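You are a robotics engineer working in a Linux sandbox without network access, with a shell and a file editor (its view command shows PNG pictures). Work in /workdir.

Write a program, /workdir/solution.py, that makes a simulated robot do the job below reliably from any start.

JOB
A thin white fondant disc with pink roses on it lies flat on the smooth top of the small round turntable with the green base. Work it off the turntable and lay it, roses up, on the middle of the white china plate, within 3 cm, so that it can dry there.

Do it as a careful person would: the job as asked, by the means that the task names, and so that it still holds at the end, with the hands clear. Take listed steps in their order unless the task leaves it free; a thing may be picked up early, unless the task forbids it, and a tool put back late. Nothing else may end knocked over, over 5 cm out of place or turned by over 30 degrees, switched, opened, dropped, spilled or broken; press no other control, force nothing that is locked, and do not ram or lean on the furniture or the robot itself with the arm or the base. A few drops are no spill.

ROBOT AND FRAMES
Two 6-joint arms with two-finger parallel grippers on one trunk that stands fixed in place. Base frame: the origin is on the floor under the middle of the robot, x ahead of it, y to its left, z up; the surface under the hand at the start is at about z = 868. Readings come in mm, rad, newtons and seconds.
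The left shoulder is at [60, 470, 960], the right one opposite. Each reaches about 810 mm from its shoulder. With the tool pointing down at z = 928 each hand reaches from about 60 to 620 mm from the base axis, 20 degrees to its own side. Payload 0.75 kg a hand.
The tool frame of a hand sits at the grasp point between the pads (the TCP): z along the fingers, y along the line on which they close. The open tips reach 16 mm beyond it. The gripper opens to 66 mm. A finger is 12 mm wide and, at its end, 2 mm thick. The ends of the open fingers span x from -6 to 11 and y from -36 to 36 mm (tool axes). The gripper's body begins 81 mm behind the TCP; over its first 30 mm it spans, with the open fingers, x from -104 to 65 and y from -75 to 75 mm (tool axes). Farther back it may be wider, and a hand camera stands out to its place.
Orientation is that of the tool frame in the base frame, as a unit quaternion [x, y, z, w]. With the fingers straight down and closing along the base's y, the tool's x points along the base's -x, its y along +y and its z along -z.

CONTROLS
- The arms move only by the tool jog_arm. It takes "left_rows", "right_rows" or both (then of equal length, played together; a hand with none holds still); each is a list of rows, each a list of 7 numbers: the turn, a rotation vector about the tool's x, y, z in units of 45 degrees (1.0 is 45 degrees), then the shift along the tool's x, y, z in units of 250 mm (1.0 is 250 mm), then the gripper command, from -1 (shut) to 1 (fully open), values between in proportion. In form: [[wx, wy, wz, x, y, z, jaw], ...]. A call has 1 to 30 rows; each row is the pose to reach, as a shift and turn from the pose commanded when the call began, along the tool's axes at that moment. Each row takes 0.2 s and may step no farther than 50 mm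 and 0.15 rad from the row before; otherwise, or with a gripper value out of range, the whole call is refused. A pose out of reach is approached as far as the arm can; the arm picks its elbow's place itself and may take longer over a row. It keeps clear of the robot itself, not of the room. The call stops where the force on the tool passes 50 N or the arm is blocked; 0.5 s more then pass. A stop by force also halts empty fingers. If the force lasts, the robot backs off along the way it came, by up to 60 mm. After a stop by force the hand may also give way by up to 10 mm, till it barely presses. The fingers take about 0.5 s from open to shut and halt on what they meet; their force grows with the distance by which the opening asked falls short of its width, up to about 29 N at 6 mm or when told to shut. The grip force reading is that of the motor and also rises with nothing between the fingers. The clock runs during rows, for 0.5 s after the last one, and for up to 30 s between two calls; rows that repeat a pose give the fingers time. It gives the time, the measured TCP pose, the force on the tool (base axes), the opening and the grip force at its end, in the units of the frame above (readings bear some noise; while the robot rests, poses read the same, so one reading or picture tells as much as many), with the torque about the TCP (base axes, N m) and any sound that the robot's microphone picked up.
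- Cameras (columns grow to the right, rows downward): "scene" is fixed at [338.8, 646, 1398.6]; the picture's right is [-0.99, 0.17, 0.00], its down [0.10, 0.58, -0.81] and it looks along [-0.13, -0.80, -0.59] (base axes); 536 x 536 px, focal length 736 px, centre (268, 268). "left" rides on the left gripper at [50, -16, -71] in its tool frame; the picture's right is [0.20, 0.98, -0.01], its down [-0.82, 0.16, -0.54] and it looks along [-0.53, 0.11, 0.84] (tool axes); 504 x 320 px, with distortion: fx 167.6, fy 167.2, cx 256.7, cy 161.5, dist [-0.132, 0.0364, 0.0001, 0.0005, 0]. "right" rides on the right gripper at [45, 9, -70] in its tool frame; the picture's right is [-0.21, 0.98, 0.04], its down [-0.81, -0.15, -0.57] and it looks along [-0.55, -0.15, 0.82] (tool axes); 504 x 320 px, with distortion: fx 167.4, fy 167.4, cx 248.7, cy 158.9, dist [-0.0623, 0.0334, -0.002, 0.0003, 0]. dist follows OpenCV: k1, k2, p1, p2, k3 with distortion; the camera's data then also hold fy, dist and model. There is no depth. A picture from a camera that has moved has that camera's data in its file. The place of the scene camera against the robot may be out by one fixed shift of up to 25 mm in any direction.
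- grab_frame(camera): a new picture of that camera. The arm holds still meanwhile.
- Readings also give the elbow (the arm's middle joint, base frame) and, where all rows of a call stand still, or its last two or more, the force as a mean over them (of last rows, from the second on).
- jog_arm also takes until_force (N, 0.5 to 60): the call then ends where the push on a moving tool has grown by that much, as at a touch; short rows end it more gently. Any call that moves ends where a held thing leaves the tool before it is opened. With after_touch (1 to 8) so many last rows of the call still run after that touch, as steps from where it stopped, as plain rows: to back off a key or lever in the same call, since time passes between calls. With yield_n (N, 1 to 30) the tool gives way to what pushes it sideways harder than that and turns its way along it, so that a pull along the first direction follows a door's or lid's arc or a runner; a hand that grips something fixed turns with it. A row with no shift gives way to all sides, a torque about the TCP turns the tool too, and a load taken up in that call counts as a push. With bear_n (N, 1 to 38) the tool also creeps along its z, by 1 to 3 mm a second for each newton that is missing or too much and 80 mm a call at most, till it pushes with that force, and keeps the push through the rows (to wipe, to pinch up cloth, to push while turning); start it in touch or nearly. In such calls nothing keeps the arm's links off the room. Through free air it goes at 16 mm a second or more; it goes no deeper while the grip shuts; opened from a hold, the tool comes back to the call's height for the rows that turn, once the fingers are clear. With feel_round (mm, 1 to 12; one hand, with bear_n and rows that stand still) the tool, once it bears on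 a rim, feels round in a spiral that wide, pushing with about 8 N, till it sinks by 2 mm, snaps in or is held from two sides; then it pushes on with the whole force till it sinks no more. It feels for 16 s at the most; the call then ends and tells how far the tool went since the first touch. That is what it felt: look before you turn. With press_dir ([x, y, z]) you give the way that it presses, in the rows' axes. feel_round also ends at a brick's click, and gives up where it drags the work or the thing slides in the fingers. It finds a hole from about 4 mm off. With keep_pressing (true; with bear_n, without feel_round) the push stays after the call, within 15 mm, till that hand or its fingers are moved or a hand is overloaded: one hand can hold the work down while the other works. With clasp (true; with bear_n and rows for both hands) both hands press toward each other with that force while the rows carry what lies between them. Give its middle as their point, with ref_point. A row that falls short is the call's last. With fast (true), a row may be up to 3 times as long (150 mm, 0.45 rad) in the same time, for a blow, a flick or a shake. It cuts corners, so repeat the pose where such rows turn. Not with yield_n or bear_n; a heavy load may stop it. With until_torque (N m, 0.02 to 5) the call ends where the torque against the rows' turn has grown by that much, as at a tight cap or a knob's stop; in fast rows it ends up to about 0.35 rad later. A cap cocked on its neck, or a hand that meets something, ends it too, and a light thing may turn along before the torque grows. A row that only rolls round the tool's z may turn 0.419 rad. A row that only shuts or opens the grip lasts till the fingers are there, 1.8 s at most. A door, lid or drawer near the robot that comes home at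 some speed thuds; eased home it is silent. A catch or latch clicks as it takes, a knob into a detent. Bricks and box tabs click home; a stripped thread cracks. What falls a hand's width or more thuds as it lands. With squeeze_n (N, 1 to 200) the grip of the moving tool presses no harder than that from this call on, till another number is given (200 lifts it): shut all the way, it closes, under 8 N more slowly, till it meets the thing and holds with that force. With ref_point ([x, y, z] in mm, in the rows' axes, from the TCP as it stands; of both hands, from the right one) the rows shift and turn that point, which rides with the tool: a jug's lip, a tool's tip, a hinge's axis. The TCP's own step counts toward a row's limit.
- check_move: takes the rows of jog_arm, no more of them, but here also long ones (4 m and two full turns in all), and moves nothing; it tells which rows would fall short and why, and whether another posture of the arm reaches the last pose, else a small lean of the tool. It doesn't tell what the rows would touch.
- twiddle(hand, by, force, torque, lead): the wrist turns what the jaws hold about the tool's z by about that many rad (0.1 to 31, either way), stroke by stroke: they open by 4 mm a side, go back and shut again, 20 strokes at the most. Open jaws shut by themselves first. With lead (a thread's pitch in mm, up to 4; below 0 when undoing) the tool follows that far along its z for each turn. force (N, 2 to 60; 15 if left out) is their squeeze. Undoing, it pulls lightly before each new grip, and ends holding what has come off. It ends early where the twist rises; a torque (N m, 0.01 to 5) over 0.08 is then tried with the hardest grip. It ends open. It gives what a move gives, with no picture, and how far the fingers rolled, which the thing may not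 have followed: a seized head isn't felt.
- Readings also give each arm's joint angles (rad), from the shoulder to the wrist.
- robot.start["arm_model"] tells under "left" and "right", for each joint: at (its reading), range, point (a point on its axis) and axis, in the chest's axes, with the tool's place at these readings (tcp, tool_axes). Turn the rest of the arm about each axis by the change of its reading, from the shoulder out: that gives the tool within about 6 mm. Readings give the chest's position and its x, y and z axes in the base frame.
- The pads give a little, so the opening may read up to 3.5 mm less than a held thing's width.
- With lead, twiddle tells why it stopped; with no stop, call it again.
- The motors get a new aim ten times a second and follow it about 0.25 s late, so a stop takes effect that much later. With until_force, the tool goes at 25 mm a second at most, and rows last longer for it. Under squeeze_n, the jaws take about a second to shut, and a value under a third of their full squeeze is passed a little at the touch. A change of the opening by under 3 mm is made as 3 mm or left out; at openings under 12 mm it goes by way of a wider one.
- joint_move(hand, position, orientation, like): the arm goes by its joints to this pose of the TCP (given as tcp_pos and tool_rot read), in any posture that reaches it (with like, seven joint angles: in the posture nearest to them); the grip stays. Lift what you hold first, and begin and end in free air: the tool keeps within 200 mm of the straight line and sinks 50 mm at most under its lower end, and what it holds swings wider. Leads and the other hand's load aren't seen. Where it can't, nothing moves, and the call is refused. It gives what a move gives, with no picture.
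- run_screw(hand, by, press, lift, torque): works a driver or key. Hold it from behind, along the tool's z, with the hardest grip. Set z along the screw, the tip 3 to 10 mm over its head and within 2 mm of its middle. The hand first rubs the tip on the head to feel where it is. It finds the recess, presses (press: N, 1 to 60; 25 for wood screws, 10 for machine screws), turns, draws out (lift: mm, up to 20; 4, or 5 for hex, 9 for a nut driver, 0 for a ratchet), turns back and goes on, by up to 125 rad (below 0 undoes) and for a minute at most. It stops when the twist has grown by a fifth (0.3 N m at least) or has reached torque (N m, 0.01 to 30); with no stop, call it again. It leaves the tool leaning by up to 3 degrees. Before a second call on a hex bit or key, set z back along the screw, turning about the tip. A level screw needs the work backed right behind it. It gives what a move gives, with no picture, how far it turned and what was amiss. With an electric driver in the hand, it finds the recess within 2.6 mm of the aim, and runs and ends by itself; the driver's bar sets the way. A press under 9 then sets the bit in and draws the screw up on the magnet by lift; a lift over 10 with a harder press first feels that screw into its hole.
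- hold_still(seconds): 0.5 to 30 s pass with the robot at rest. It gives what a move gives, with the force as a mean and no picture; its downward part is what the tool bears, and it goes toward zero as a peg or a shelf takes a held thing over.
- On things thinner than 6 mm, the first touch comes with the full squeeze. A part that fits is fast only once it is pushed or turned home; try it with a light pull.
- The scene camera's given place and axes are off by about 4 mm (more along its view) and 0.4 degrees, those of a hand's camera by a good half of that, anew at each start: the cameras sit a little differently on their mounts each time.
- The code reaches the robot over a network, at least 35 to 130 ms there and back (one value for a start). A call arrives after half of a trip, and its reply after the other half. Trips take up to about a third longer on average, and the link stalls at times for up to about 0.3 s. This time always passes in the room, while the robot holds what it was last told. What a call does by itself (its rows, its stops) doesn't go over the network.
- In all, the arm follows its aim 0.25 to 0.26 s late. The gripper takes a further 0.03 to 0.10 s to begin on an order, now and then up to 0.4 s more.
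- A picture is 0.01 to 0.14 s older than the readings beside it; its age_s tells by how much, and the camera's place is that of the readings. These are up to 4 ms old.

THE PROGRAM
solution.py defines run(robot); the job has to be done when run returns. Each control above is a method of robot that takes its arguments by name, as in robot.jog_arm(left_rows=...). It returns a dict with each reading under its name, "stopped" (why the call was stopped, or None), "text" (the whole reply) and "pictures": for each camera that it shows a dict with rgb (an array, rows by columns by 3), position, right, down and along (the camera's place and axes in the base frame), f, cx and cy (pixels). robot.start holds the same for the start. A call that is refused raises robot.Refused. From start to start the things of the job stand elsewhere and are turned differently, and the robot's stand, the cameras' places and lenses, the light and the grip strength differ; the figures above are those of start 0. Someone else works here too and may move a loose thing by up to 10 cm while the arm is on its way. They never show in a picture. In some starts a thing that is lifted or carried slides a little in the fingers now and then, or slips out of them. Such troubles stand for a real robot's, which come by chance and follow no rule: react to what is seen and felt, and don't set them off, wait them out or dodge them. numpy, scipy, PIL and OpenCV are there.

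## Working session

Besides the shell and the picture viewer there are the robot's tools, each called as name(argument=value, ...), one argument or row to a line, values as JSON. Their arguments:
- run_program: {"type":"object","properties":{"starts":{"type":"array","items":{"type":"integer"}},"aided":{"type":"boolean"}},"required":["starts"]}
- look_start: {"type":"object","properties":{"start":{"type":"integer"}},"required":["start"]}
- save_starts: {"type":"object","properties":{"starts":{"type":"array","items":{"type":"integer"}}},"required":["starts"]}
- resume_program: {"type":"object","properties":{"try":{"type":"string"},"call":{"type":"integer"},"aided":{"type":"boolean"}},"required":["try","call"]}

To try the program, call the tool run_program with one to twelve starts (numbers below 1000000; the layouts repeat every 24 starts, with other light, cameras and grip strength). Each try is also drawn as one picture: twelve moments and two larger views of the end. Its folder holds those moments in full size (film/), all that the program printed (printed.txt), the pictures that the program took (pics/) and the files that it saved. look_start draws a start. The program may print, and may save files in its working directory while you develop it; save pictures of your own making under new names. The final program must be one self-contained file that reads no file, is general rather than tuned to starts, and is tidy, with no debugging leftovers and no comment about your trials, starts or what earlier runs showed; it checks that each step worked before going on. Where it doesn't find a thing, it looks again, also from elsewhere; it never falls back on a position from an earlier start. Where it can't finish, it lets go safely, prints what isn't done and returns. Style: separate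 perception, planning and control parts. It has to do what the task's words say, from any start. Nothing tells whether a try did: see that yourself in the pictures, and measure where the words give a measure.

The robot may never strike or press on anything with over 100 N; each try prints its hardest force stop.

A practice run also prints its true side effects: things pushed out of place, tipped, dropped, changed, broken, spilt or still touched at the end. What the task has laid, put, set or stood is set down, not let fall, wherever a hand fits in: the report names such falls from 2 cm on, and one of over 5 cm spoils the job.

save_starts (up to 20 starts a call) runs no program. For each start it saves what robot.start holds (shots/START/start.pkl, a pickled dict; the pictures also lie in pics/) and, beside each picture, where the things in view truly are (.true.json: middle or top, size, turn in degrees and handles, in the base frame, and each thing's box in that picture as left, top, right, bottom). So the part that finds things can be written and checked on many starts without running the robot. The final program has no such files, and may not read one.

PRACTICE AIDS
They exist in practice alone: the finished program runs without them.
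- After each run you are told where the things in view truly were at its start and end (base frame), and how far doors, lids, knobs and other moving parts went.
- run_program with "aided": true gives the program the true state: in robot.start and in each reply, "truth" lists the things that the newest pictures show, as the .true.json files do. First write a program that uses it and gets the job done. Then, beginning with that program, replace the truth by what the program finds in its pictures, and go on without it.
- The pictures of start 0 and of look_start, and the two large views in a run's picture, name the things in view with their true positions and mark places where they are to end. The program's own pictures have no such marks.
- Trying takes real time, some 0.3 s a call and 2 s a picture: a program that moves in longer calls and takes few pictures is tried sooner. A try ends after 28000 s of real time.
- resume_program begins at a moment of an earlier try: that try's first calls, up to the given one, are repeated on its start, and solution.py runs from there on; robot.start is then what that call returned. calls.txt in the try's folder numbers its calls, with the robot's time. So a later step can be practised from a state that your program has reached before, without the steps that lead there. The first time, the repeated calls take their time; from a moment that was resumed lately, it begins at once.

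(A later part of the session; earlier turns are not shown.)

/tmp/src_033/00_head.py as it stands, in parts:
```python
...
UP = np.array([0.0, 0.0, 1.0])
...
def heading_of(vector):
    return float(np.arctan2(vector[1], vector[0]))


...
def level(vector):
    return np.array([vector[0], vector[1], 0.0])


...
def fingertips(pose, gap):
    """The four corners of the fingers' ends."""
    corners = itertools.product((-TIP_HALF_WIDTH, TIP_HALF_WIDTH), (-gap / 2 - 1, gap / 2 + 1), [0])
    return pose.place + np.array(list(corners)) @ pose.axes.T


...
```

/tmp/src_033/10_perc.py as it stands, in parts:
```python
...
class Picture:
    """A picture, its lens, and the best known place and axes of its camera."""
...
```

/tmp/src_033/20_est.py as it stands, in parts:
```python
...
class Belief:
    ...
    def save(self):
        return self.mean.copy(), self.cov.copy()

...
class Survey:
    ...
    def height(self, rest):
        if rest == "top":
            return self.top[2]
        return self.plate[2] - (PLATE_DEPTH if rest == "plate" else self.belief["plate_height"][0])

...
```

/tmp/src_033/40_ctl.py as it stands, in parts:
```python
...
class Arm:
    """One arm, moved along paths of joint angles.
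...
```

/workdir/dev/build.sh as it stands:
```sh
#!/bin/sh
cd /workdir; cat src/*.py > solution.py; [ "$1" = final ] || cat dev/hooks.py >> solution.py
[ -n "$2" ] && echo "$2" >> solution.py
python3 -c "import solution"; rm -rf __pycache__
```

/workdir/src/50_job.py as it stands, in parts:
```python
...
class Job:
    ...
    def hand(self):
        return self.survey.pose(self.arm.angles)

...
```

run_program(
  starts=[5100,5125,5150,5175,5200,5225,5250,5275,5300,5325,5350,5375],
)

```text
start 5100: the program ran to its end; ended at 161 s after 179 calls; force stops 0; side effects: none; picture: runs/033_start5100/film.png
truly, at the start (base frame, mm): pink rose topper middle [422.0, -118.0, 826.0], turned 109.0 degrees; side plate middle [357.0, 107.0, 790.0], turned 145.0 degrees; turntable plate middle [393.0, -130.0, 819.0], turned to 0.0 degrees (shut 0.0, open 360.0); icing turntable middle [393.0, -130.0, 798.0], turned -91.0 degrees; green liner brush middle [577.0, -241.0, 785.0], turned -178.0 degrees; part-painted topper middle [566.0, 110.0, 783.0], turned -114.0 degrees; orange wash brush middle [582.0, -283.0, 785.0], turned 178.0 degrees; purple paintbrush middle [609.0, -3.0, 785.0], turned -58.0 degrees; pink dusting brush middle [587.0, -325.0, 785.0], turned 174.0 degrees; plain topper middle [626.0, 51.0, 783.0], turned -87.0 degrees; gold dust pan middle [693.0, -125.0, 787.0], turned -100.0 degrees; paint palette middle [679.0, 185.0, 788.0], turned -91.0 degrees; purple lid middle [739.0, -183.0, 812.0], turned -85.0 degrees; fondant lump middle [580.0, 404.0, 792.0]; green lid middle [733.0, -35.0, 812.0], turned -127.0 degrees
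truly, at the end (base frame, mm): pink rose topper middle [359.0, 108.0, 789.0], turned 162.0 degrees; side plate middle [357.0, 107.0, 790.0], turned 145.0 degrees; turntable plate middle [393.0, -130.0, 819.0], turned to -20.3 degrees (shut 0.0, open 360.0); icing turntable middle [393.0, -130.0, 798.0], turned -91.0 degrees; part-painted topper middle [566.0, 110.0, 783.0], turned -114.0 degrees; purple paintbrush middle [609.0, -3.0, 785.0], turned -58.0 degrees; plain topper middle [626.0, 51.0, 783.0], turned -87.0 degrees; paint palette middle [679.0, 185.0, 788.0], turned -91.0 degrees; pink lid middle [737.0, 39.0, 812.0], turned -64.0 degrees; gel colour pot middle [737.0, 39.0, 798.0], turned -64.0 degrees; gold dust pan middle [693.0, -125.0, 787.0], turned -100.0 degrees; green lid middle [733.0, -35.0, 812.0], turned -127.0 degrees
truly, parts that move: turntable plate turns from 0 (shut) to 360 (open) degrees: 0 at the start, -23.6 to 0 on the way, -20.3 at the end
Setback: the disc did not go along with the fingertips
The disc lies on the middle of the plate.

start 5125: the program ran to its end; ended at 102 s after 90 calls; force stops 0; side effects: none; picture: runs/033_start5125/film.png
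truly, at the start (base frame, mm): pink rose topper middle [426.0, -156.0, 815.0], turned -108.0 degrees; side plate middle [443.0, 61.0, 779.0], turned 112.0 degrees; turntable plate middle [450.0, -174.0, 809.0], turned to 0.0 degrees (shut 0.0, open 360.0); icing turntable middle [450.0, -174.0, 787.0], turned -84.0 degrees; washing-up liquid middle [653.0, -169.0, 870.0], turned 160.0 degrees; green liner brush middle [646.0, -261.0, 774.0], turned -171.0 degrees; orange wash brush middle [655.0, -302.0, 774.0], turned -175.0 degrees; pink dusting brush middle [665.0, -343.0, 774.0], turned -179.0 degrees; cupcake middle [641.0, -520.0, 798.0]; part-painted topper middle [614.0, 78.0, 772.0], turned -68.0 degrees; paint palette middle [657.0, 185.0, 777.0], turned -93.0 degrees; cupcake middle [727.0, -508.0, 798.0]; cupcake middle [654.0, -602.0, 798.0]; plain topper middle [684.0, 44.0, 772.0], turned -36.0 degrees; cake board middle [691.0, -556.0, 772.0], turned -81.0 degrees; fondant lump middle [570.0, 377.0, 780.0]
truly, at the end (base frame, mm): pink rose topper middle [446.0, 62.0, 778.0], turned -95.0 degrees; side plate middle [443.0, 61.0, 779.0], turned 112.0 degrees; turntable plate middle [450.0, -174.0, 809.0], turned to 0.4 degrees (shut 0.0, open 360.0); icing turntable middle [450.0, -174.0, 787.0], turned -84.0 degrees; part-painted topper middle [614.0, 78.0, 772.0], turned -68.0 degrees; purple paintbrush middle [648.0, -22.0, 774.0], turned -51.0 degrees; plain topper middle [684.0, 44.0, 772.0], turned -36.0 degrees; paint palette middle [657.0, 185.0, 777.0], turned -93.0 degrees; washing-up liquid middle [653.0, -169.0, 870.0], turned 160.0 degrees; pink lid middle [764.0, 32.0, 800.0], turned -107.0 degrees; gel colour pot middle [764.0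, 32.0, 786.0], turned -107.0 degrees; green liner brush middle [646.0, -261.0, 774.0], turned -171.0 degrees; gold dust pan middle [745.0, -115.0, 776.0], turned -92.0 degrees; fondant lump middle [570.0, 377.0, 780.0]; green lid middle [795.0, -25.0, 800.0], turned -69.0 degrees; gel colour pot middle [795.0, -25.0, 786.0], turned -69.0 degrees
truly, parts that move: turntable plate turns from 0 (shut) to 360 (open) degrees: 0 at the start, 0 to 0.9 on the way, 0.4 at the end
The disc lies on the middle of the plate.

start 5150: the program ran to its end; ended at 101 s after 93 calls; force stops 0; side effects: none; picture: runs/033_start5150/film.png
truly, at the start (base frame, mm): pink rose topper middle [463.0, -385.0, 1012.0], turned 142.0 degrees; side plate middle [427.0, -170.0, 966.0], turned 167.0 degrees; washing-up liquid middle [429.0, -596.0, 1081.0], turned 12.0 degrees; turntable plate middle [469.0, -386.0, 1004.0], turned to 0.0 degrees (shut 0.0, open 360.0); icing turntable middle [469.0, -386.0, 976.0], turned -96.0 degrees; bag of flour middle [678.0, -415.0, 1065.0], turned 85.0 degrees; green liner brush middle [664.0, -529.0, 959.0], turned 177.0 degrees; orange wash brush middle [664.0, -576.0, 959.0], turned 173.0 degrees; pink dusting brush middle [665.0, -624.0, 959.0], turned 169.0 degrees; fondant ring middle [727.0, 385.0, 969.0], turned 84.0 degrees; purple paintbrush middle [724.0, -266.0, 959.0], turned -63.0 degrees
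truly, at the end (base frame, mm): pink rose topper middle [427.0, -171.0, 964.0], turned 149.0 degrees; side plate middle [427.0, -170.0, 966.0], turned 167.0 degrees; turntable plate middle [469.0, -386.0, 1004.0], turned to -15.0 degrees (shut 0.0, open 360.0); icing turntable middle [469.0, -386.0, 976.0], turned -96.0 degrees; part-painted topper middle [713.0, -152.0, 958.0], turned -93.0 degrees; bag of flour middle [678.0, -415.0, 1065.0], turned 85.0 degrees; purple paintbrush middle [724.0, -266.0, 959.0], turned -63.0 degrees; washing-up liquid middle [429.0, -596.0, 1081.0], turned 12.0 degrees; plain topper middle [786.0, -222.0, 958.0], turned -118.0 degrees
truly, parts that move: turntable plate turns from 0 (shut) to 360 (open) degrees: 0 at the start, -15.1 to 2.2 on the way, -15 at the end
The disc lies on the middle of the plate.

start 5175: the program ran to its end; ended at 125 s after 114 calls; force stops 0; side effects: none; picture: runs/033_start5175/film.png
truly, at the start (base frame, mm): pink rose topper middle [388.0, -136.0, 825.0], turned -95.0 degrees; side plate middle [432.0, 125.0, 784.0], turned -103.0 degrees; turntable plate middle [420.0, -120.0, 817.0], turned to 0.0 degrees (shut 0.0, open 360.0); icing turntable middle [420.0, -120.0, 793.0], turned -95.0 degrees; green liner brush middle [604.0, -246.0, 779.0], turned 178.0 degrees; part-painted topper middle [636.0, 105.0, 777.0], turned -102.0 degrees; orange wash brush middle [606.0, -290.0, 779.0], turned 174.0 degrees; pink dusting brush middle [608.0, -334.0, 779.0], turned 170.0 degrees; purple paintbrush middle [652.0, -1.0, 779.0], turned -61.0 degrees; plain topper middle [685.0, 28.0, 777.0], turned -95.0 degrees; paint palette middle [708.0, 192.0, 782.0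], turned -73.0 degrees; washing-up liquid middle [490.0, 481.0, 876.0], turned -6.0 degrees; gold dust pan middle [732.0, -158.0, 781.0], turned -67.0 degrees; fondant lump middle [650.0, 423.0, 786.0]; pink lid middle [769.0, 23.0, 806.0], turned -68.0 degrees; yellow lid middle [785.0, -71.0, 806.0], turned -59.0 degrees
truly, at the end (base frame, mm): pink rose topper middle [431.0, 124.0, 783.0], turned -33.0 degrees; side plate middle [432.0, 125.0, 784.0], turned -103.0 degrees; turntable plate middle [420.0, -119.0, 817.0], turned to 4.3 degrees (shut 0.0, open 360.0); icing turntable middle [420.0, -119.0, 793.0], turned -95.0 degrees; part-painted topper middle [636.0, 105.0, 777.0], turned -102.0 degrees; purple paintbrush middle [652.0, -1.0, 779.0], turned -61.0 degrees; plain topper middle [685.0, 28.0, 777.0], turned -95.0 degrees; paint palette middle [708.0, 192.0, 782.0], turned -73.0 degrees; green liner brush middle [604.0, -246.0, 779.0], turned 178.0 degrees; pink lid middle [769.0, 23.0, 806.0], turned -68.0 degrees; gel colour pot middle [769.0, 23.0, 792.0], turned -68.0 degrees; washing-up liquid middle [490.0, 481.0, 876.0], turned -6.0 degrees; gold dust pan middle [732.0, -158.0, 781.0], turned -67.0 degrees; yellow lid middle [785.0, -71.0, 806.0], turned -59.0 degrees; orange wash brush middle [606.0, -290.0, 779.0], turned 174.0 degrees; gel colour pot middle [785.0, -71.0, 792.0], turned -59.0 degrees
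truly, parts that move: turntable plate turns from 0 (shut) to 360 (open) degrees: 0 at the start, -1.5 to 4.3 on the way, 4.3 at the end
The disc lies on the middle of the plate.

start 5200: the program ran to its end; ended at 95 s after 90 calls; force stops 0; side effects: none; picture: runs/033_start5200/film.png
truly, at the start (base frame, mm): pink rose topper middle [410.0, -192.0, 956.0], turned -98.0 degrees; side plate middle [408.0, 40.0, 913.0], turned -44.0 degrees; turntable plate middle [391.0, -226.0, 948.0], turned to -0.0 degrees (shut 0.0, open 360.0); icing turntable middle [391.0, -226.0, 922.0], turned -94.0 degrees; green liner brush middle [578.0, -353.0, 907.0], turned 179.0 degrees; orange wash brush middle [580.0, -397.0, 907.0], turned 175.0 degrees; pink dusting brush middle [582.0, -442.0, 907.0], turned 171.0 degrees; part-painted topper middle [643.0, -35.0, 905.0], turned -94.0 degrees; plain topper middle [702.0, -122.0, 905.0], turned -97.0 degrees; gold dust pan middle [732.0, -269.0, 909.0], turned -120.0 degrees; cupcake middle [523.0, -621.0, 933.0]; yellow lid middle [759.0, -183.0, 938.0], turned -85.0 degrees; gel colour pot middle [759.0, -183.0, 922.0], turned -85.0 degrees
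truly, at the end (base frame, mm): pink rose topper middle [413.0, 40.0, 911.0], turned -83.0 degrees; side plate middle [408.0, 40.0, 913.0], turned -44.0 degrees; turntable plate middle [391.0, -226.0, 948.0], turned to 1.0 degrees (shut 0.0, open 360.0); icing turntable middle [391.0, -226.0, 922.0], turned -94.0 degrees; part-painted topper middle [643.0, -35.0, 905.0], turned -94.0 degrees; purple paintbrush middle [625.0, -105.0, 907.0], turned -61.0 degrees; paint palette middle [710.0, 87.0, 910.0], turned -94.0 degrees; pink lid middle [754.0, -38.0, 938.0], turned -145.0 degrees; gel colour pot middle [754.0, -38.0, 922.0], turned -145.0 degrees; fondant lump middle [619.0, 323.0, 914.0]; green liner brush middle [578.0, -353.0, 907.0], turned 179.0 degrees
truly, parts that move: turntable plate turns from 0 (shut) to 360 (open) degrees: -0 at the start, -0 to 3.5 on the way, 1 at the end
The disc lies on the middle of the plate.

start 5225: the program ran to its end; ended at 115 s after 111 calls; force stops 0; side effects: none; picture: runs/033_start5225/film.png
truly, at the start (base frame, mm): pink rose topper middle [420.0, -88.0, 931.0], turned -168.0 degrees; side plate middle [359.0, 132.0, 889.0], turned -7.0 degrees; turntable plate middle [405.0, -72.0, 923.0], turned to 0.0 degrees (shut 0.0, open 360.0); icing turntable middle [405.0, -72.0, 898.0], turned -84.0 degrees; part-painted topper middle [557.0, 197.0, 881.0], turned -87.0 degrees; green liner brush middle [607.0, -163.0, 882.0], turned -171.0 degrees; orange wash brush middle [616.0, -205.0, 882.0], turned -175.0 degrees; purple paintbrush middle [611.0, 84.0, 882.0], turned -51.0 degrees; pink dusting brush middle [626.0, -248.0, 882.0], turned -179.0 degrees; plain topper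 middle [661.0, 142.0, 881.0], turned -119.0 degrees; paint palette middle [655.0, 318.0, 886.0], turned -127.0 degrees; fondant lump middle [534.0, 496.0, 889.0]; cupcake middle [599.0, -431.0, 908.0]
truly, at the end (base frame, mm): pink rose topper middle [364.0, 136.0, 887.0], turned -145.0 degrees; side plate middle [359.0, 132.0, 889.0], turned -7.0 degrees; turntable plate middle [405.0, -72.0, 923.0], turned to -15.7 degrees (shut 0.0, open 360.0); icing turntable middle [405.0, -72.0, 898.0], turned -84.0 degrees; part-painted topper middle [557.0, 197.0, 881.0], turned -87.0 degrees; purple paintbrush middle [611.0, 84.0, 882.0], turned -51.0 degrees; plain topper middle [661.0, 142.0, 881.0], turned -119.0 degrees; green liner brush middle [607.0, -163.0, 882.0], turned -171.0 degrees; paint palette middle [655.0, 318.0, 886.0], turned -127.0 degrees; orange wash brush middle [616.0, -205.0, 882.0], turned -175.0 degrees
truly, parts that move: turntable plate turns from 0 (shut) to 360 (open) degrees: 0 at the start, -15.7 to 3 on the way, -15.7 at the end
The disc lies on the middle of the plate.

start 5250: the program ran to its end; ended at 117 s after 94 calls; force stops 0; side effects: none; picture: runs/033_start5250/film.png
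truly, at the start (base frame, mm): pink rose topper middle [417.0, -168.0, 1033.0], turned -90.0 degrees; side plate middle [475.0, 121.0, 985.0], turned -63.0 degrees; turntable plate middle [434.0, -149.0, 1024.0], turned to -0.0 degrees (shut 0.0, open 360.0); icing turntable middle [434.0, -149.0, 995.0], turned -95.0 degrees; cupcake middle [572.0, -685.0, 1007.0]; cupcake middle [575.0, -588.0, 1007.0]; cake board middle [624.0, -640.0, 976.0], turned -92.0 degrees; washing-up liquid middle [621.0, 313.0, 1100.0], turned -42.0 degrees; part-painted topper middle [670.0, 110.0, 976.0], turned -77.0 degrees
truly, at the end (base frame, mm): pink rose topper middle [477.0, 97.0, 983.0], turned -68.0 degrees; side plate middle [475.0, 121.0, 985.0], turned -63.0 degrees; turntable plate middle [434.0, -149.0, 1024.0], turned to 18.6 degrees (shut 0.0, open 360.0); icing turntable middle [434.0, -149.0, 995.0], turned -95.0 degrees; part-painted topper middle [670.0, 110.0, 976.0], turned -77.0 degrees; purple paintbrush middle [694.0, -18.0, 977.0], turned -62.0 degrees; washing-up liquid middle [621.0, 313.0, 1100.0], turned -42.0 degrees; plain topper middle [755.0, 4.0, 976.0], turned -94.0 degrees; green liner brush middle [639.0, -292.0, 977.0], turned 178.0 degrees; paint palette middle [799.0, 211.0, 982.0], turned -112.0 degrees; gold dust pan middle [819.0, -117.0, 980.0], turned -97.0 degrees; pink lid middle [862.0, 0.0, 1011.0], turned -69.0 degrees; orange wash brush middle [640.0, -341.0, 977.0], turned 174.0 degrees; gel colour pot middle [862.0, 0.0, 994.0], turned -69.0 degrees
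truly, parts that move: turntable plate turns from 0 (shut) to 360 (open) degrees: -0 at the start, -1 to 23.3 on the way, 18.6 at the end
The disc lies on the middle of the plate.

start 5275: the program ran to its end; ended at 97 s after 90 calls; force stops 0; side effects: none; picture: runs/033_start5275/film.png
truly, at the start (base frame, mm): pink rose topper middle [382.0, -118.0, 899.0], turned -108.0 degrees; side plate middle [361.0, 101.0, 857.0], turned 98.0 degrees; turntable plate middle [384.0, -118.0, 891.0], turned to -0.0 degrees (shut 0.0, open 360.0); icing turntable middle [384.0, -118.0, 866.0], turned -91.0 degrees; green liner brush middle [571.0, -232.0, 850.0], turned -178.0 degrees; part-painted topper middle [540.0, 125.0, 849.0], turned -140.0 degrees; orange wash brush middle [575.0, -274.0, 850.0], turned 178.0 degrees; pink dusting brush middle [579.0, -317.0, 850.0], turned 174.0 degrees; purple paintbrush middle [605.0, 10.0, 850.0], turned -58.0 degrees; gold dust pan middle [672.0, -146.0, 854.0], turned -77.0 degrees; plain topper middle [651.0, 38.0, 849.0], turned -72.0 degrees; paint palette middle [671.0, 211.0, 854.0], turned -101.0 degrees; fondant lump middle [580.0, 425.0, 857.0]; red lid middle [768.0, -215.0, 880.0], turned -133.0 degrees; cake board middle [577.0, -537.0, 849.0], turned -88.0 degrees; cupcake middle [533.0, -578.0, 876.0]
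truly, at the end (base frame, mm): pink rose topper middle [364.0, 101.0, 855.0], turned -95.0 degrees; side plate middle [361.0, 101.0, 857.0], turned 98.0 degrees; turntable plate middle [385.0, -117.0, 891.0], turned to 0.9 degrees (shut 0.0, open 360.0); icing turntable middle [385.0, -117.0, 866.0], turned -92.0 degrees; part-painted topper middle [540.0, 125.0, 849.0], turned -140.0 degrees; purple paintbrush middle [605.0, 10.0, 850.0], turned -58.0 degrees; plain topper middle [651.0, 38.0, 849.0], turned -72.0 degrees; green liner brush middle [571.0, -232.0, 850.0], turned -178.0 degrees; paint palette middle [671.0, 211.0, 854.0], turned -101.0 degrees; gold dust pan middle [672.0, -146.0, 854.0], turned -77.0 degrees; orange wash brush middle [575.0, -274.0, 850.0], turned 178.0 degrees
truly, parts that move: turntable plate turns from 0 (shut) to 360 (open) degrees: -0 at the start, -0 to 1 on the way, 0.9 at the end
The disc lies on the middle of the plate.

start 5300: the program ran to its end; ended at 99 s after 87 calls; force stops 0; side effects: none; picture: runs/033_start5300/film.png
truly, at the start (base frame, mm): pink rose topper middle [409.0, -110.0, 805.0], turned 122.0 degrees; side plate middle [405.0, 98.0, 768.0], turned 60.0 degrees; turntable plate middle [421.0, -128.0, 798.0], turned to 0.0 degrees (shut 0.0, open 360.0); icing turntable middle [421.0, -128.0, 776.0], turned -96.0 degrees; part-painted topper middle [609.0, 102.0, 761.0], turned -138.0 degrees; plain topper middle [676.0, 45.0, 761.0], turned -81.0 degrees; purple paintbrush middle [651.0, -20.0, 762.0], turned -63.0 degrees; green liner brush middle [597.0, -256.0, 762.0], turned 177.0 degrees; paint palette middle [737.0, 179.0, 765.0], turned -71.0 degrees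; orange wash brush middle [597.0, -299.0, 762.0], turned 173.0 degrees; fondant lump middle [661.0, 394.0, 769.0]; pink dusting brush middle [598.0, -342.0, 762.0], turned 169.0 degrees; pink lid middle [774.0, 21.0, 789.0], turned -123.0 degrees; gel colour pot middle [774.0, 21.0, 775.0], turned -123.0 degrees
truly, at the end (base frame, mm): pink rose topper middle [409.0, 98.0, 766.0], turned 174.0 degrees; side plate middle [405.0, 98.0, 768.0], turned 60.0 degrees; turntable plate middle [421.0, -128.0, 798.0], turned to 6.9 degrees (shut 0.0, open 360.0); icing turntable middle [421.0, -128.0, 776.0], turned -96.0 degrees; part-painted topper middle [609.0, 102.0, 761.0], turned -138.0 degrees; purple paintbrush middle [651.0, -20.0, 762.0], turned -63.0 degrees; plain topper middle [676.0, 45.0, 761.0], turned -81.0 degrees; green liner brush middle [597.0, -256.0, 762.0], turned 177.0 degrees; paint palette middle [737.0, 179.0, 765.0], turned -71.0 degrees; pink lid middle [774.0, 21.0, 789.0], turned -123.0 degrees; gel colour pot middle [774.0, 21.0, 775.0], turned -123.0 degrees; orange wash brush middle [597.0, -299.0, 762.0], turned 173.0 degrees
truly, parts that move: turntable plate turns from 0 (shut) to 360 (open) degrees: 0 at the start, 0 to 6.9 on the way, 6.9 at the end
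The disc lies on the middle of the plate.

start 5325: the program ran to its end; ended at 103 s after 99 calls; force stops 0; side effects: none; picture: runs/033_start5325/film.png
truly, at the start (base frame, mm): pink rose topper middle [409.0, -130.0, 918.0], turned 167.0 degrees; side plate middle [401.0, 113.0, 876.0], turned 20.0 degrees; turntable plate middle [384.0, -140.0, 911.0], turned to 0.0 degrees (shut 0.0, open 360.0); icing turntable middle [384.0, -140.0, 885.0], turned -91.0 degrees; green liner brush middle [574.0, -254.0, 870.0], turned -178.0 degrees; orange wash brush middle [579.0, -297.0, 870.0], turned 178.0 degrees; purple paintbrush middle [607.0, -8.0, 869.0], turned -58.0 degrees; pink dusting brush middle [583.0, -341.0, 869.0], turned 174.0 degrees; plain topper middle [637.0, 23.0, 868.0], turned -91.0 degrees; part-painted topper middle [595.0, 89.0, 868.0], turned -91.0 degrees; gold dust pan middle [713.0, -189.0, 872.0], turned -97.0 degrees; yellow lid middle [737.0, -64.0, 900.0], turned -56.0 degrees; gel colour pot middle [737.0, -64.0, 884.0], turned -56.0 degrees; pink lid middle [723.0, 37.0, 900.0], turned -70.0 degrees
truly, at the end (base frame, mm): pink rose topper middle [404.0, 116.0, 874.0], turned -174.0 degrees; side plate middle [401.0, 113.0, 876.0], turned 20.0 degrees; turntable plate middle [384.0, -140.0, 911.0], turned to 2.9 degrees (shut 0.0, open 360.0); icing turntable middle [384.0, -140.0, 885.0], turned -91.0 degrees; part-painted topper middle [595.0, 89.0, 868.0], turned -91.0 degrees; purple paintbrush middle [607.0, -8.0, 869.0], turned -58.0 degrees; plain topper middle [637.0, 23.0, 868.0], turned -91.0 degrees; paint palette middle [684.0, 198.0, 873.0], turned -104.0 degrees; pink lid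 middle [723.0, 37.0, 900.0], turned -70.0 degrees; gel colour pot middle [723.0, 37.0, 884.0], turned -70.0 degrees; green liner brush middle [574.0, -254.0, 870.0], turned -178.0 degrees; yellow lid middle [737.0, -64.0, 900.0], turned -56.0 degrees; gel colour pot middle [737.0, -64.0, 884.0], turned -56.0 degrees; fondant lump middle [578.0, 413.0, 876.0]; white lid middle [780.0, 75.0, 900.0], turned -93.0 degrees; orange wash brush middle [579.0, -297.0, 870.0], turned 178.0 degrees
truly, parts that move: turntable plate turns from 0 (shut) to 360 (open) degrees: 0 at the start, 0 to 3 on the way, 2.9 at the end
The disc lies on the middle of the plate.

start 5350: the program ran to its end; ended at 122 s after 114 calls; force stops 0; side effects: none; picture: runs/033_start5350/film.png
truly, at the start (base frame, mm): pink rose topper middle [436.0, -114.0, 878.0], turned 32.0 degrees; side plate middle [467.0, 92.0, 836.0], turned 36.0 degrees; turntable plate middle [431.0, -133.0, 870.0], turned to 0.0 degrees (shut 0.0, open 360.0); icing turntable middle [431.0, -133.0, 845.0], turned -97.0 degrees; green liner brush middle [604.0, -263.0, 830.0], turned 176.0 degrees; orange wash brush middle [604.0, -306.0, 830.0], turned 172.0 degrees; pink dusting brush middle [604.0, -348.0, 830.0], turned 168.0 degrees; washing-up liquid middle [634.0, 231.0, 935.0], turned -121.0 degrees; purple paintbrush middle [661.0, -28.0, 830.0], turned -64.0 degrees; part-painted topper middle [633.0, 89.0, 828.0], turned -83.0 degrees; cupcake middle [539.0, -517.0, 855.0]; gold dust pan middle [751.0, -149.0, 833.0], turned -62.0 degrees; plain topper middle [740.0, -7.0, 828.0], turned -130.0 degrees; cupcake middle [627.0, -525.0, 855.0]
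truly, at the end (base frame, mm): pink rose topper middle [438.0, 10.0, 834.0], turned 21.0 degrees; side plate middle [433.0, 11.0, 836.0], turned 37.0 degrees; turntable plate middle [431.0, -133.0, 870.0], turned to -12.5 degrees (shut 0.0, open 360.0); icing turntable middle [431.0, -133.0, 845.0], turned -97.0 degrees; part-painted topper middle [633.0, 89.0, 828.0], turned -83.0 degrees; purple paintbrush middle [661.0, -28.0, 830.0], turned -64.0 degrees; green liner brush middle [604.0, -263.0, 830.0], turned 176.0 degrees; washing-up liquid middle [634.0, 231.0, 935.0], turned -121.0 degrees; plain topper middle [740.0, -7.0, 828.0], turned -130.0 degrees; orange wash brush middle [604.0, -306.0, 830.0], turned 172.0 degrees; gold dust pan middle [751.0, -149.0, 833.0], turned -62.0 degrees; pink dusting brush middle [604.0, -348.0, 830.0], turned 168.0 degrees
truly, parts that move: turntable plate turns from 0 (shut) to 360 (open) degrees: 0 at the start, -12.6 to 0 on the way, -12.5 at the end
The disc lies on the middle of the plate.

start 5375: the program ran to its end; ended at 207 s after 202 calls; force stops 0; side effects: none; picture: runs/033_start5375/film.png
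truly, at the start (base frame, mm): pink rose topper middle [543.0, -288.0, 942.0], turned -109.0 degrees; side plate middle [494.0, 65.0, 895.0], turned 89.0 degrees; turntable plate middle [548.0, -265.0, 934.0], turned to 0.0 degrees (shut 0.0, open 360.0); icing turntable middle [548.0, -265.0, 906.0], turned -84.0 degrees
truly, at the end (base frame, mm): pink rose topper middle [497.0, 47.0, 893.0], turned -90.0 degrees; side plate middle [495.0, 64.0, 895.0], turned 89.0 degrees; part-painted topper middle [751.0, 11.0, 887.0], turned -84.0 degrees; turntable plate middle [548.0, -265.0, 934.0], turned to -8.8 degrees (shut 0.0, open 360.0); purple paintbrush middle [775.0, -93.0, 889.0], turned -51.0 degrees; icing turntable middle [548.0, -265.0, 906.0], turned -84.0 degrees; paint palette middle [823.0, 149.0, 893.0], turned -89.0 degrees; plain topper middle [830.0, -25.0, 887.0], turned -50.0 degrees; fondant lump middle [691.0, 363.0, 897.0]; white lid middle [910.0, 35.0, 920.0], turned -124.0 degrees; gel colour pot middle [910.0, 35.0, 903.0], turned -124.0 degrees
truly, parts that move: turntable plate turns from 0 (shut) to 360 (open) degrees: 0 at the start, -8.9 to 2.7 on the way, -8.8 at the end
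Setback: the disc did not go along with the fingertips
Setback: the disc's far side is out of reach
Setback: the disc did not go along with the fingertips
The disc lies on the middle of the plate.
```

View /workdir/runs/033_start5250/film.png

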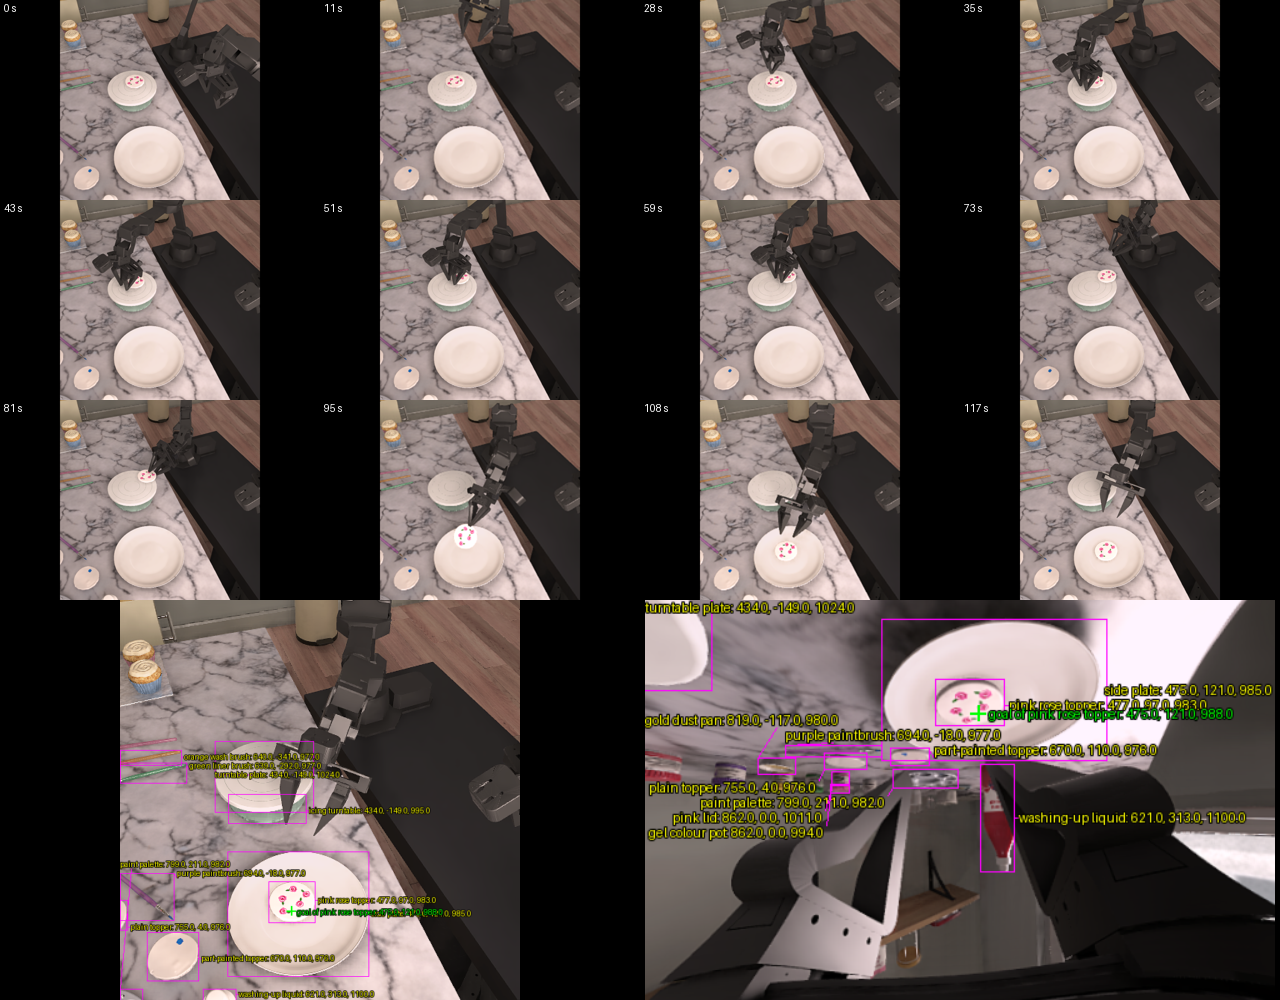

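View /workdir/runs/033_start5375/film.png

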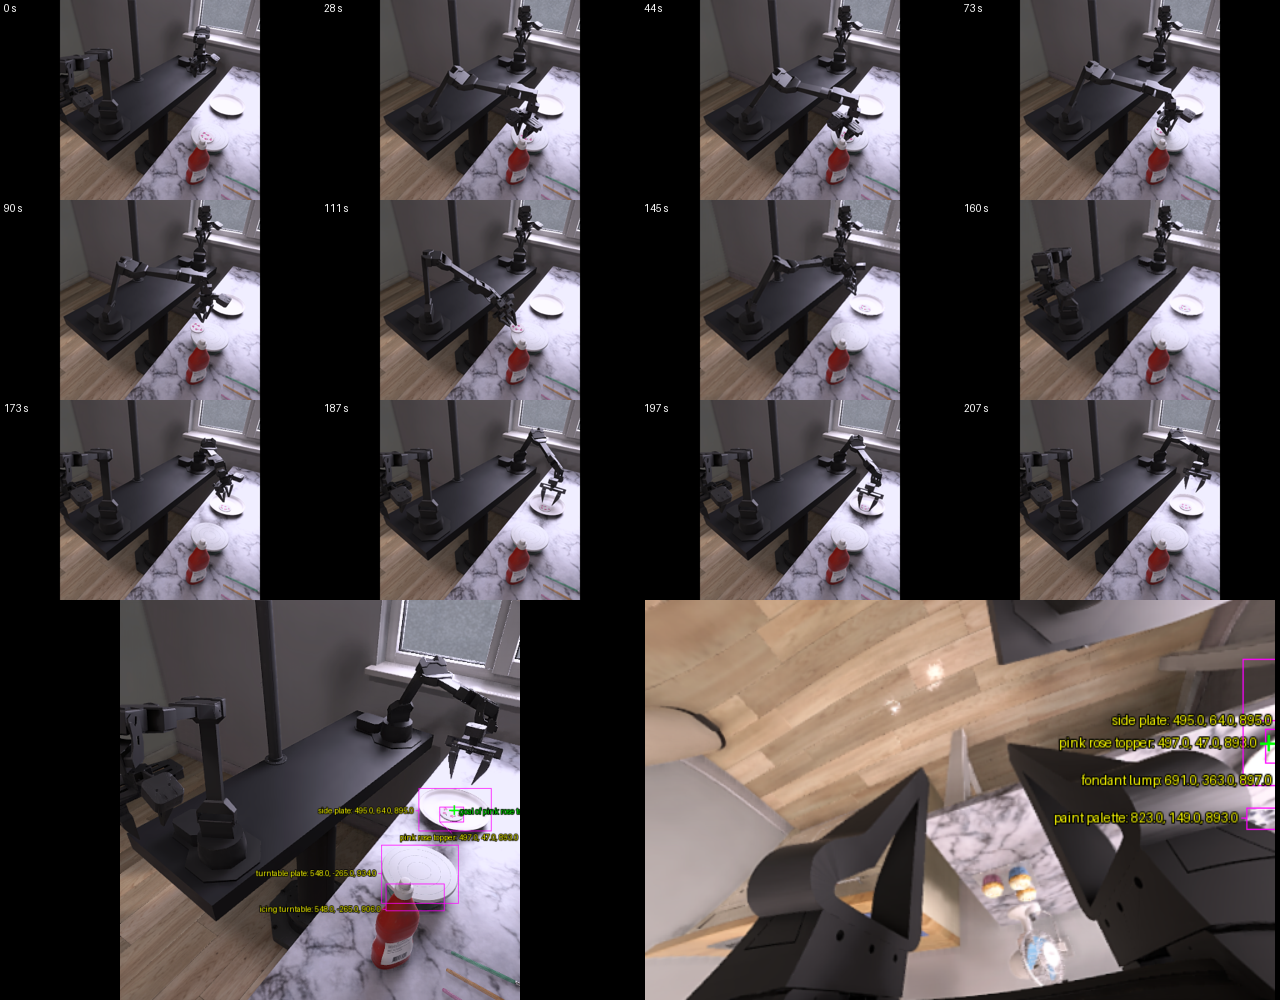

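```bash
cd /workdir; tail -26 runs/033_start5250/calls.txt | cut -c1-150; ls runs/033_start5250/pics | grep png | tail -14; ls runs/033_start5375/pics | grep png | tr '\n' ' '
```

```text
69 78.7 s grab_frame
70 81.3 s jog_arm
71 81.5 s grab_frame
72 81.8 s grab_frame
73 84.7 s jog_arm
74 88.4 s jog_arm
75 90.1 s jog_arm
76 90.2 s grab_frame
77 90.5 s grab_frame
78 95.5 s jog_arm
79 95.6 s grab_frame
80 95.9 s grab_frame
81 98.2 s jog_arm
82 98.3 s grab_frame
83 98.6 s grab_frame
84 100.6 s jog_arm
85 100.8 s grab_frame
86 101.2 s grab_frame
87 102.8 s jog_arm
88 104.6 s jog_arm
89 108.5 s jog_arm
90 112.3 s jog_arm
91 114.2 s jog_arm
92 116.6 s jog_arm
93 116.8 s grab_frame
94 117.3 s grab_frame
071_scene.png
072_right.png
074_scene.png
075_right.png
080_scene.png
081_right.png
084_scene.png
085_right.png
087_scene.png
088_right.png
090_scene.png
091_right.png
100_scene.png
101_right.png
000_left.png 000_right.png 000_scene.png 001_scene.png 003_scene.png 004_right.png 007_scene.png 008_right.png 010_scene.png 011_right.png 013_scene.png 014_right.png 019_scene.png 020_right.png 022_scene.png 023_right.png 025_scene.png 026_right.png 028_scene.png 029_right.png 031_scene.png 032_right.png 035_scene.png 036_right.png 038_scene.png 039_right.png 041_scene.png 042_right.png 044_scene.png 045_right.png 047_scene.png 048_right.png 050_scene.png 051_right.png 058_scene.png 059_right.png 061_scene.png 062_right.png 064_scene.png 065_right.png 067_scene.png 068_right.png 070_scene.png 071_right.png 073_scene.png 074_right.png 076_scene.png 077_right.png 079_scene.png 080_right.png 082_scene.png 083_right.png 085_scene.png 086_right.png 088_scene.png 089_right.png 091_scene.png 092_right.png 094_scene.png 095_right.png 097_scene.png 098_right.png 101_scene.png 102_right.png 104_scene.png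 105_right.png 107_scene.png 108_right.png 109_scene.png 110_right.png 114_scene.png 115_right.png 117_scene.png 118_right.png 120_scene.png 121_right.png 123_scene.png 124_right.png 129_scene.png 130_right.png 132_scene.png 133_right.png 135_scene.png 136_right.png 138_scene.png 139_right.png 148_scene.png 149_right.png 151_scene.png 152_right.png 154_scene.png 155_right.png 161_scene.png 162_left.png 164_scene.png 165_left.png 167_scene.png 168_left.png 170_scene.png 171_left.png 174_scene.png 175_left.png 177_scene.png 178_left.png 180_scene.png 181_left.png 183_scene.png 184_left.png 186_scene.png 187_left.png 190_scene.png 191_left.png 193_scene.png 194_left.png 196_scene.png 197_left.png 199_scene.png 200_left.png 202_scene.png 203_left.png 205_scene.png 206_left.png 209_scene.png 210_left.png 
```

```bash
cd /workdir/dev; python3 - <<'E'
from PIL import Image
W=Image.new('RGB',(1512,1240))
def row(run,names,box,y):
    for i,n in enumerate(names):
        W.paste(Image.open(f'../runs/033_start{run}/pics/{n}_scene.png').crop(box).resize((300,300),Image.LANCZOS),(i*302,y))
row(5250,['080','084','087','090','100'],(110,250,380,520),0)
for i,n in enumerate(['081','091','101']): W.paste(Image.open(f'../runs/033_start5250/pics/{n}_right.png'),(i*504,300))
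row(5375,['129','132','135','138','148'],(370,200,510,340),620)
for i,n in enumerate(['130','139','149']): W.paste(Image.open(f'../runs/033_start5375/pics/{n}_right.png'),(i*504,920))
W.save('v.png')
E
```

```text
(no output)
```

View /workdir/dev/v.png

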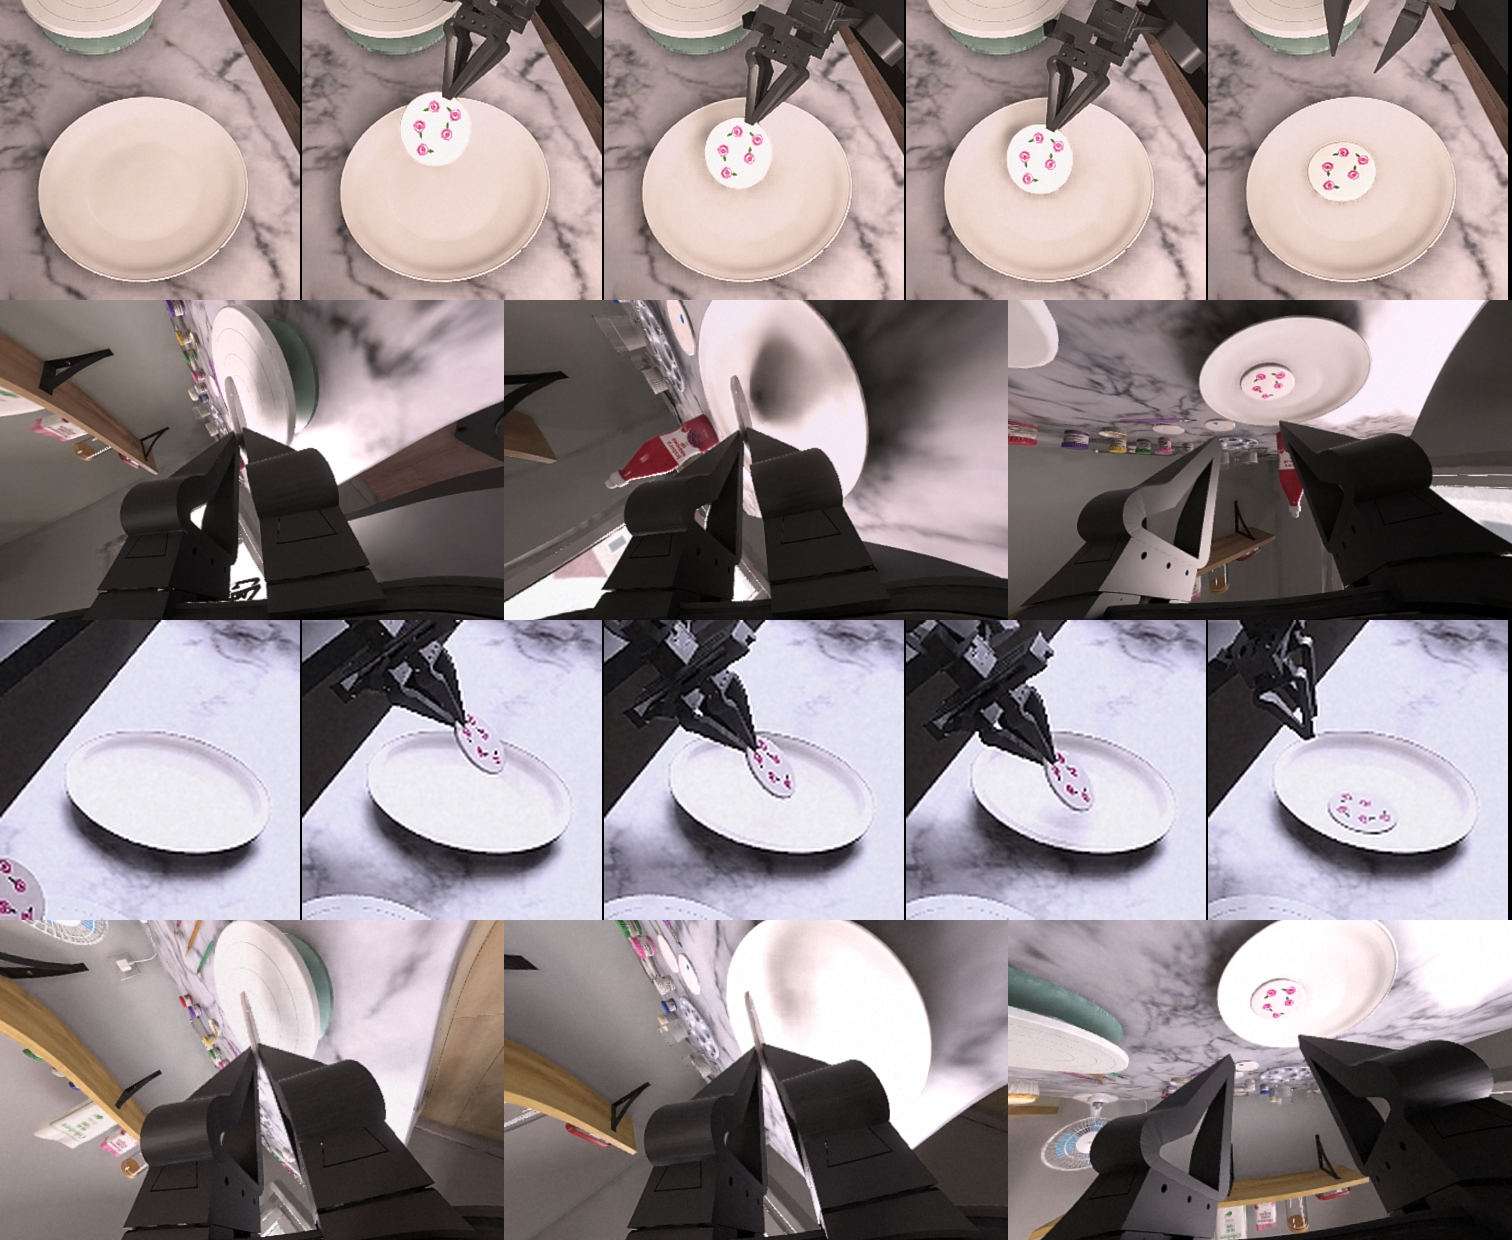

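```bash
cd /workdir; cat > dev/inject_trace.py <<'E'
_hook0 = _hook
def _hook(rec):
    _hook0(rec)
    m1, g1 = Job.move, Arm.grip
    def tr(tag):
        j = rec.job; sv = j.survey
        for cam in ('scene', j.arm.side):
            p = Picture(rec.grab_frame(camera=cam)['pictures'][cam]); cv2.imwrite('tr_%03d%s.jpg' % (len(rec.log) - 1, cam[0]), p.rgb[..., ::-1].astype(np.uint8))
        d, p = rec.T['pink rose topper'], rec.T['side plate']
        low = fingertips(j.hand, j.arm.gap); low = low[np.argsort(low[:, 2])[:2]].mean(0)
        print('TRACE', tag, 'disc', np.array(d['centre']) - p['centre'], 'tilt', d['tilt'], 'lowtip', low - level(sv.plate) - sv.height('plate') * UP, 'head', round(np.degrees(heading_of(j.hand.axes[:, 2]))))
    def mv(s, *a, **k):
        m1(s, *a, **k)
        if inspect.stack()[1].function == 'lay': tr('move')
    def gr(s, *a, **k):
        g1(s, *a, **k)
        if inspect.stack()[1].function == 'lay': tr('grip')
    Job.move, Arm.grip = mv, gr
E
dev/build.sh dev "$(cat dev/inject_trace.py)"
```

```text
(no output)
```

run_program(
  starts=[5250,5375,5200],
  aided=true,
)

```text
start 5250: the program ran to its end; ended at 235 s after 216 calls; force stops 0; side effects: none; picture: runs/034_start5250/film.png
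truly, at the start (base frame, mm): pink rose topper middle [417.0, -168.0, 1033.0], turned -90.0 degrees; side plate middle [475.0, 121.0, 985.0], turned -63.0 degrees; turntable plate middle [434.0, -149.0, 1024.0], turned to -0.0 degrees (shut 0.0, open 360.0); icing turntable middle [434.0, -149.0, 995.0], turned -95.0 degrees; cupcake middle [572.0, -685.0, 1007.0]; cupcake middle [575.0, -588.0, 1007.0]; cake board middle [624.0, -640.0, 976.0], turned -92.0 degrees; washing-up liquid middle [621.0, 313.0, 1100.0], turned -42.0 degrees; part-painted topper middle [670.0, 110.0, 976.0], turned -77.0 degrees
truly, at the end (base frame, mm): pink rose topper middle [476.0, 124.0, 983.0], turned -11.0 degrees; side plate middle [475.0, 121.0, 985.0], turned -63.0 degrees; turntable plate middle [429.0, -151.0, 1024.0], turned to 50.6 degrees (shut 0.0, open 360.0); icing turntable middle [429.0, -151.0, 995.0], turned -95.0 degrees; part-painted topper middle [670.0, 110.0, 976.0], turned -77.0 degrees; purple paintbrush middle [694.0, -18.0, 977.0], turned -62.0 degrees; washing-up liquid middle [621.0, 313.0, 1100.0], turned -42.0 degrees; plain topper middle [755.0, 4.0, 976.0], turned -94.0 degrees; paint palette middle [799.0, 211.0, 982.0], turned -112.0 degrees; green liner brush middle [639.0, -292.0, 977.0], turned 178.0 degrees; gold dust pan middle [819.0, -117.0, 980.0], turned -97.0 degrees; pink lid middle [862.0, 0.0, 1011.0], turned -69.0 degrees; gel colour pot middle [862.0, 0.0, 994.0], turned -69.0 degrees
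truly, parts that move: turntable plate turns from 0 (shut) to 360 (open) degrees: -0 at the start, -0 to 86.5 on the way, 50.6 at the end
Setback: the disc is not where it was expected
Setback: the disc has strayed from the fingertips
Setback: the disc has strayed from the fingertips
The disc lies on the middle of the plate.

start 5375: the program ran to its end; ended at 214 s after 222 calls; force stops 0; side effects: none; picture: runs/034_start5375/film.png
truly, at the start (base frame, mm): pink rose topper middle [543.0, -288.0, 942.0], turned -109.0 degrees; side plate middle [494.0, 65.0, 895.0], turned 89.0 degrees; turntable plate middle [548.0, -265.0, 934.0], turned to 0.0 degrees (shut 0.0, open 360.0); icing turntable middle [548.0, -265.0, 906.0], turned -84.0 degrees
truly, at the end (base frame, mm): pink rose topper middle [496.0, 62.0, 893.0], turned -95.0 degrees; side plate middle [495.0, 63.0, 895.0], turned 90.0 degrees; part-painted topper middle [751.0, 11.0, 887.0], turned -84.0 degrees; turntable plate middle [548.0, -265.0, 934.0], turned to 1.5 degrees (shut 0.0, open 360.0); icing turntable middle [548.0, -265.0, 906.0], turned -84.0 degrees; purple paintbrush middle [775.0, -93.0, 889.0], turned -51.0 degrees; plain topper middle [830.0, -25.0, 887.0], turned -50.0 degrees; paint palette middle [823.0, 149.0, 893.0], turned -89.0 degrees; fondant lump middle [691.0, 363.0, 897.0]; white lid middle [910.0, 35.0, 920.0], turned -124.0 degrees; gel colour pot middle [910.0, 35.0, 903.0], turned -124.0 degrees; pink lid middle [932.0, -50.0, 920.0], turned -109.0 degrees; gel colour pot middle [932.0, -50.0, 903.0], turned -109.0 degrees
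truly, parts that move: turntable plate turns from 0 (shut) to 360 (open) degrees: 0 at the start, -0.1 to 4.1 on the way, 1.5 at the end
Setback: the disc did not go along with the fingertips
The disc lies on the middle of the plate.

start 5200: the program ran to its end; ended at 125 s after 138 calls; force stops 0; side effects: none; picture: runs/034_start5200/film.png
truly, at the start (base frame, mm): pink rose topper middle [410.0, -192.0, 956.0], turned -98.0 degrees; side plate middle [408.0, 40.0, 913.0], turned -44.0 degrees; turntable plate middle [391.0, -226.0, 948.0], turned to -0.0 degrees (shut 0.0, open 360.0); icing turntable middle [391.0, -226.0, 922.0], turned -94.0 degrees; green liner brush middle [578.0, -353.0, 907.0], turned 179.0 degrees; orange wash brush middle [580.0, -397.0, 907.0], turned 175.0 degrees; pink dusting brush middle [582.0, -442.0, 907.0], turned 171.0 degrees; part-painted topper middle [643.0, -35.0, 905.0], turned -94.0 degrees; plain topper middle [702.0, -122.0, 905.0], turned -97.0 degrees; gold dust pan middle [732.0, -269.0, 909.0], turned -120.0 degrees; cupcake middle [523.0, -621.0, 933.0]; yellow lid middle [759.0, -183.0, 938.0], turned -85.0 degrees; gel colour pot middle [759.0, -183.0, 922.0], turned -85.0 degrees
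truly, at the end (base frame, mm): pink rose topper middle [412.0, 41.0, 911.0], turned -82.0 degrees; side plate middle [408.0, 40.0, 913.0], turned -44.0 degrees; turntable plate middle [391.0, -226.0, 948.0], turned to 3.8 degrees (shut 0.0, open 360.0); icing turntable middle [391.0, -226.0, 922.0], turned -94.0 degrees; part-painted topper middle [643.0, -35.0, 905.0], turned -94.0 degrees; purple paintbrush middle [625.0, -105.0, 907.0], turned -61.0 degrees; paint palette middle [710.0, 87.0, 910.0], turned -94.0 degrees; pink lid middle [754.0, -38.0, 938.0], turned -145.0 degrees; gel colour pot middle [754.0, -38.0, 922.0], turned -145.0 degrees; fondant lump middle [619.0, 323.0, 914.0]; green liner brush middle [578.0, -353.0, 907.0], turned 179.0 degrees
truly, parts that move: turntable plate turns from 0 (shut) to 360 (open) degrees: -0 at the start, -0 to 4 on the way, 3.8 at the end
The disc lies on the middle of the plate.
```

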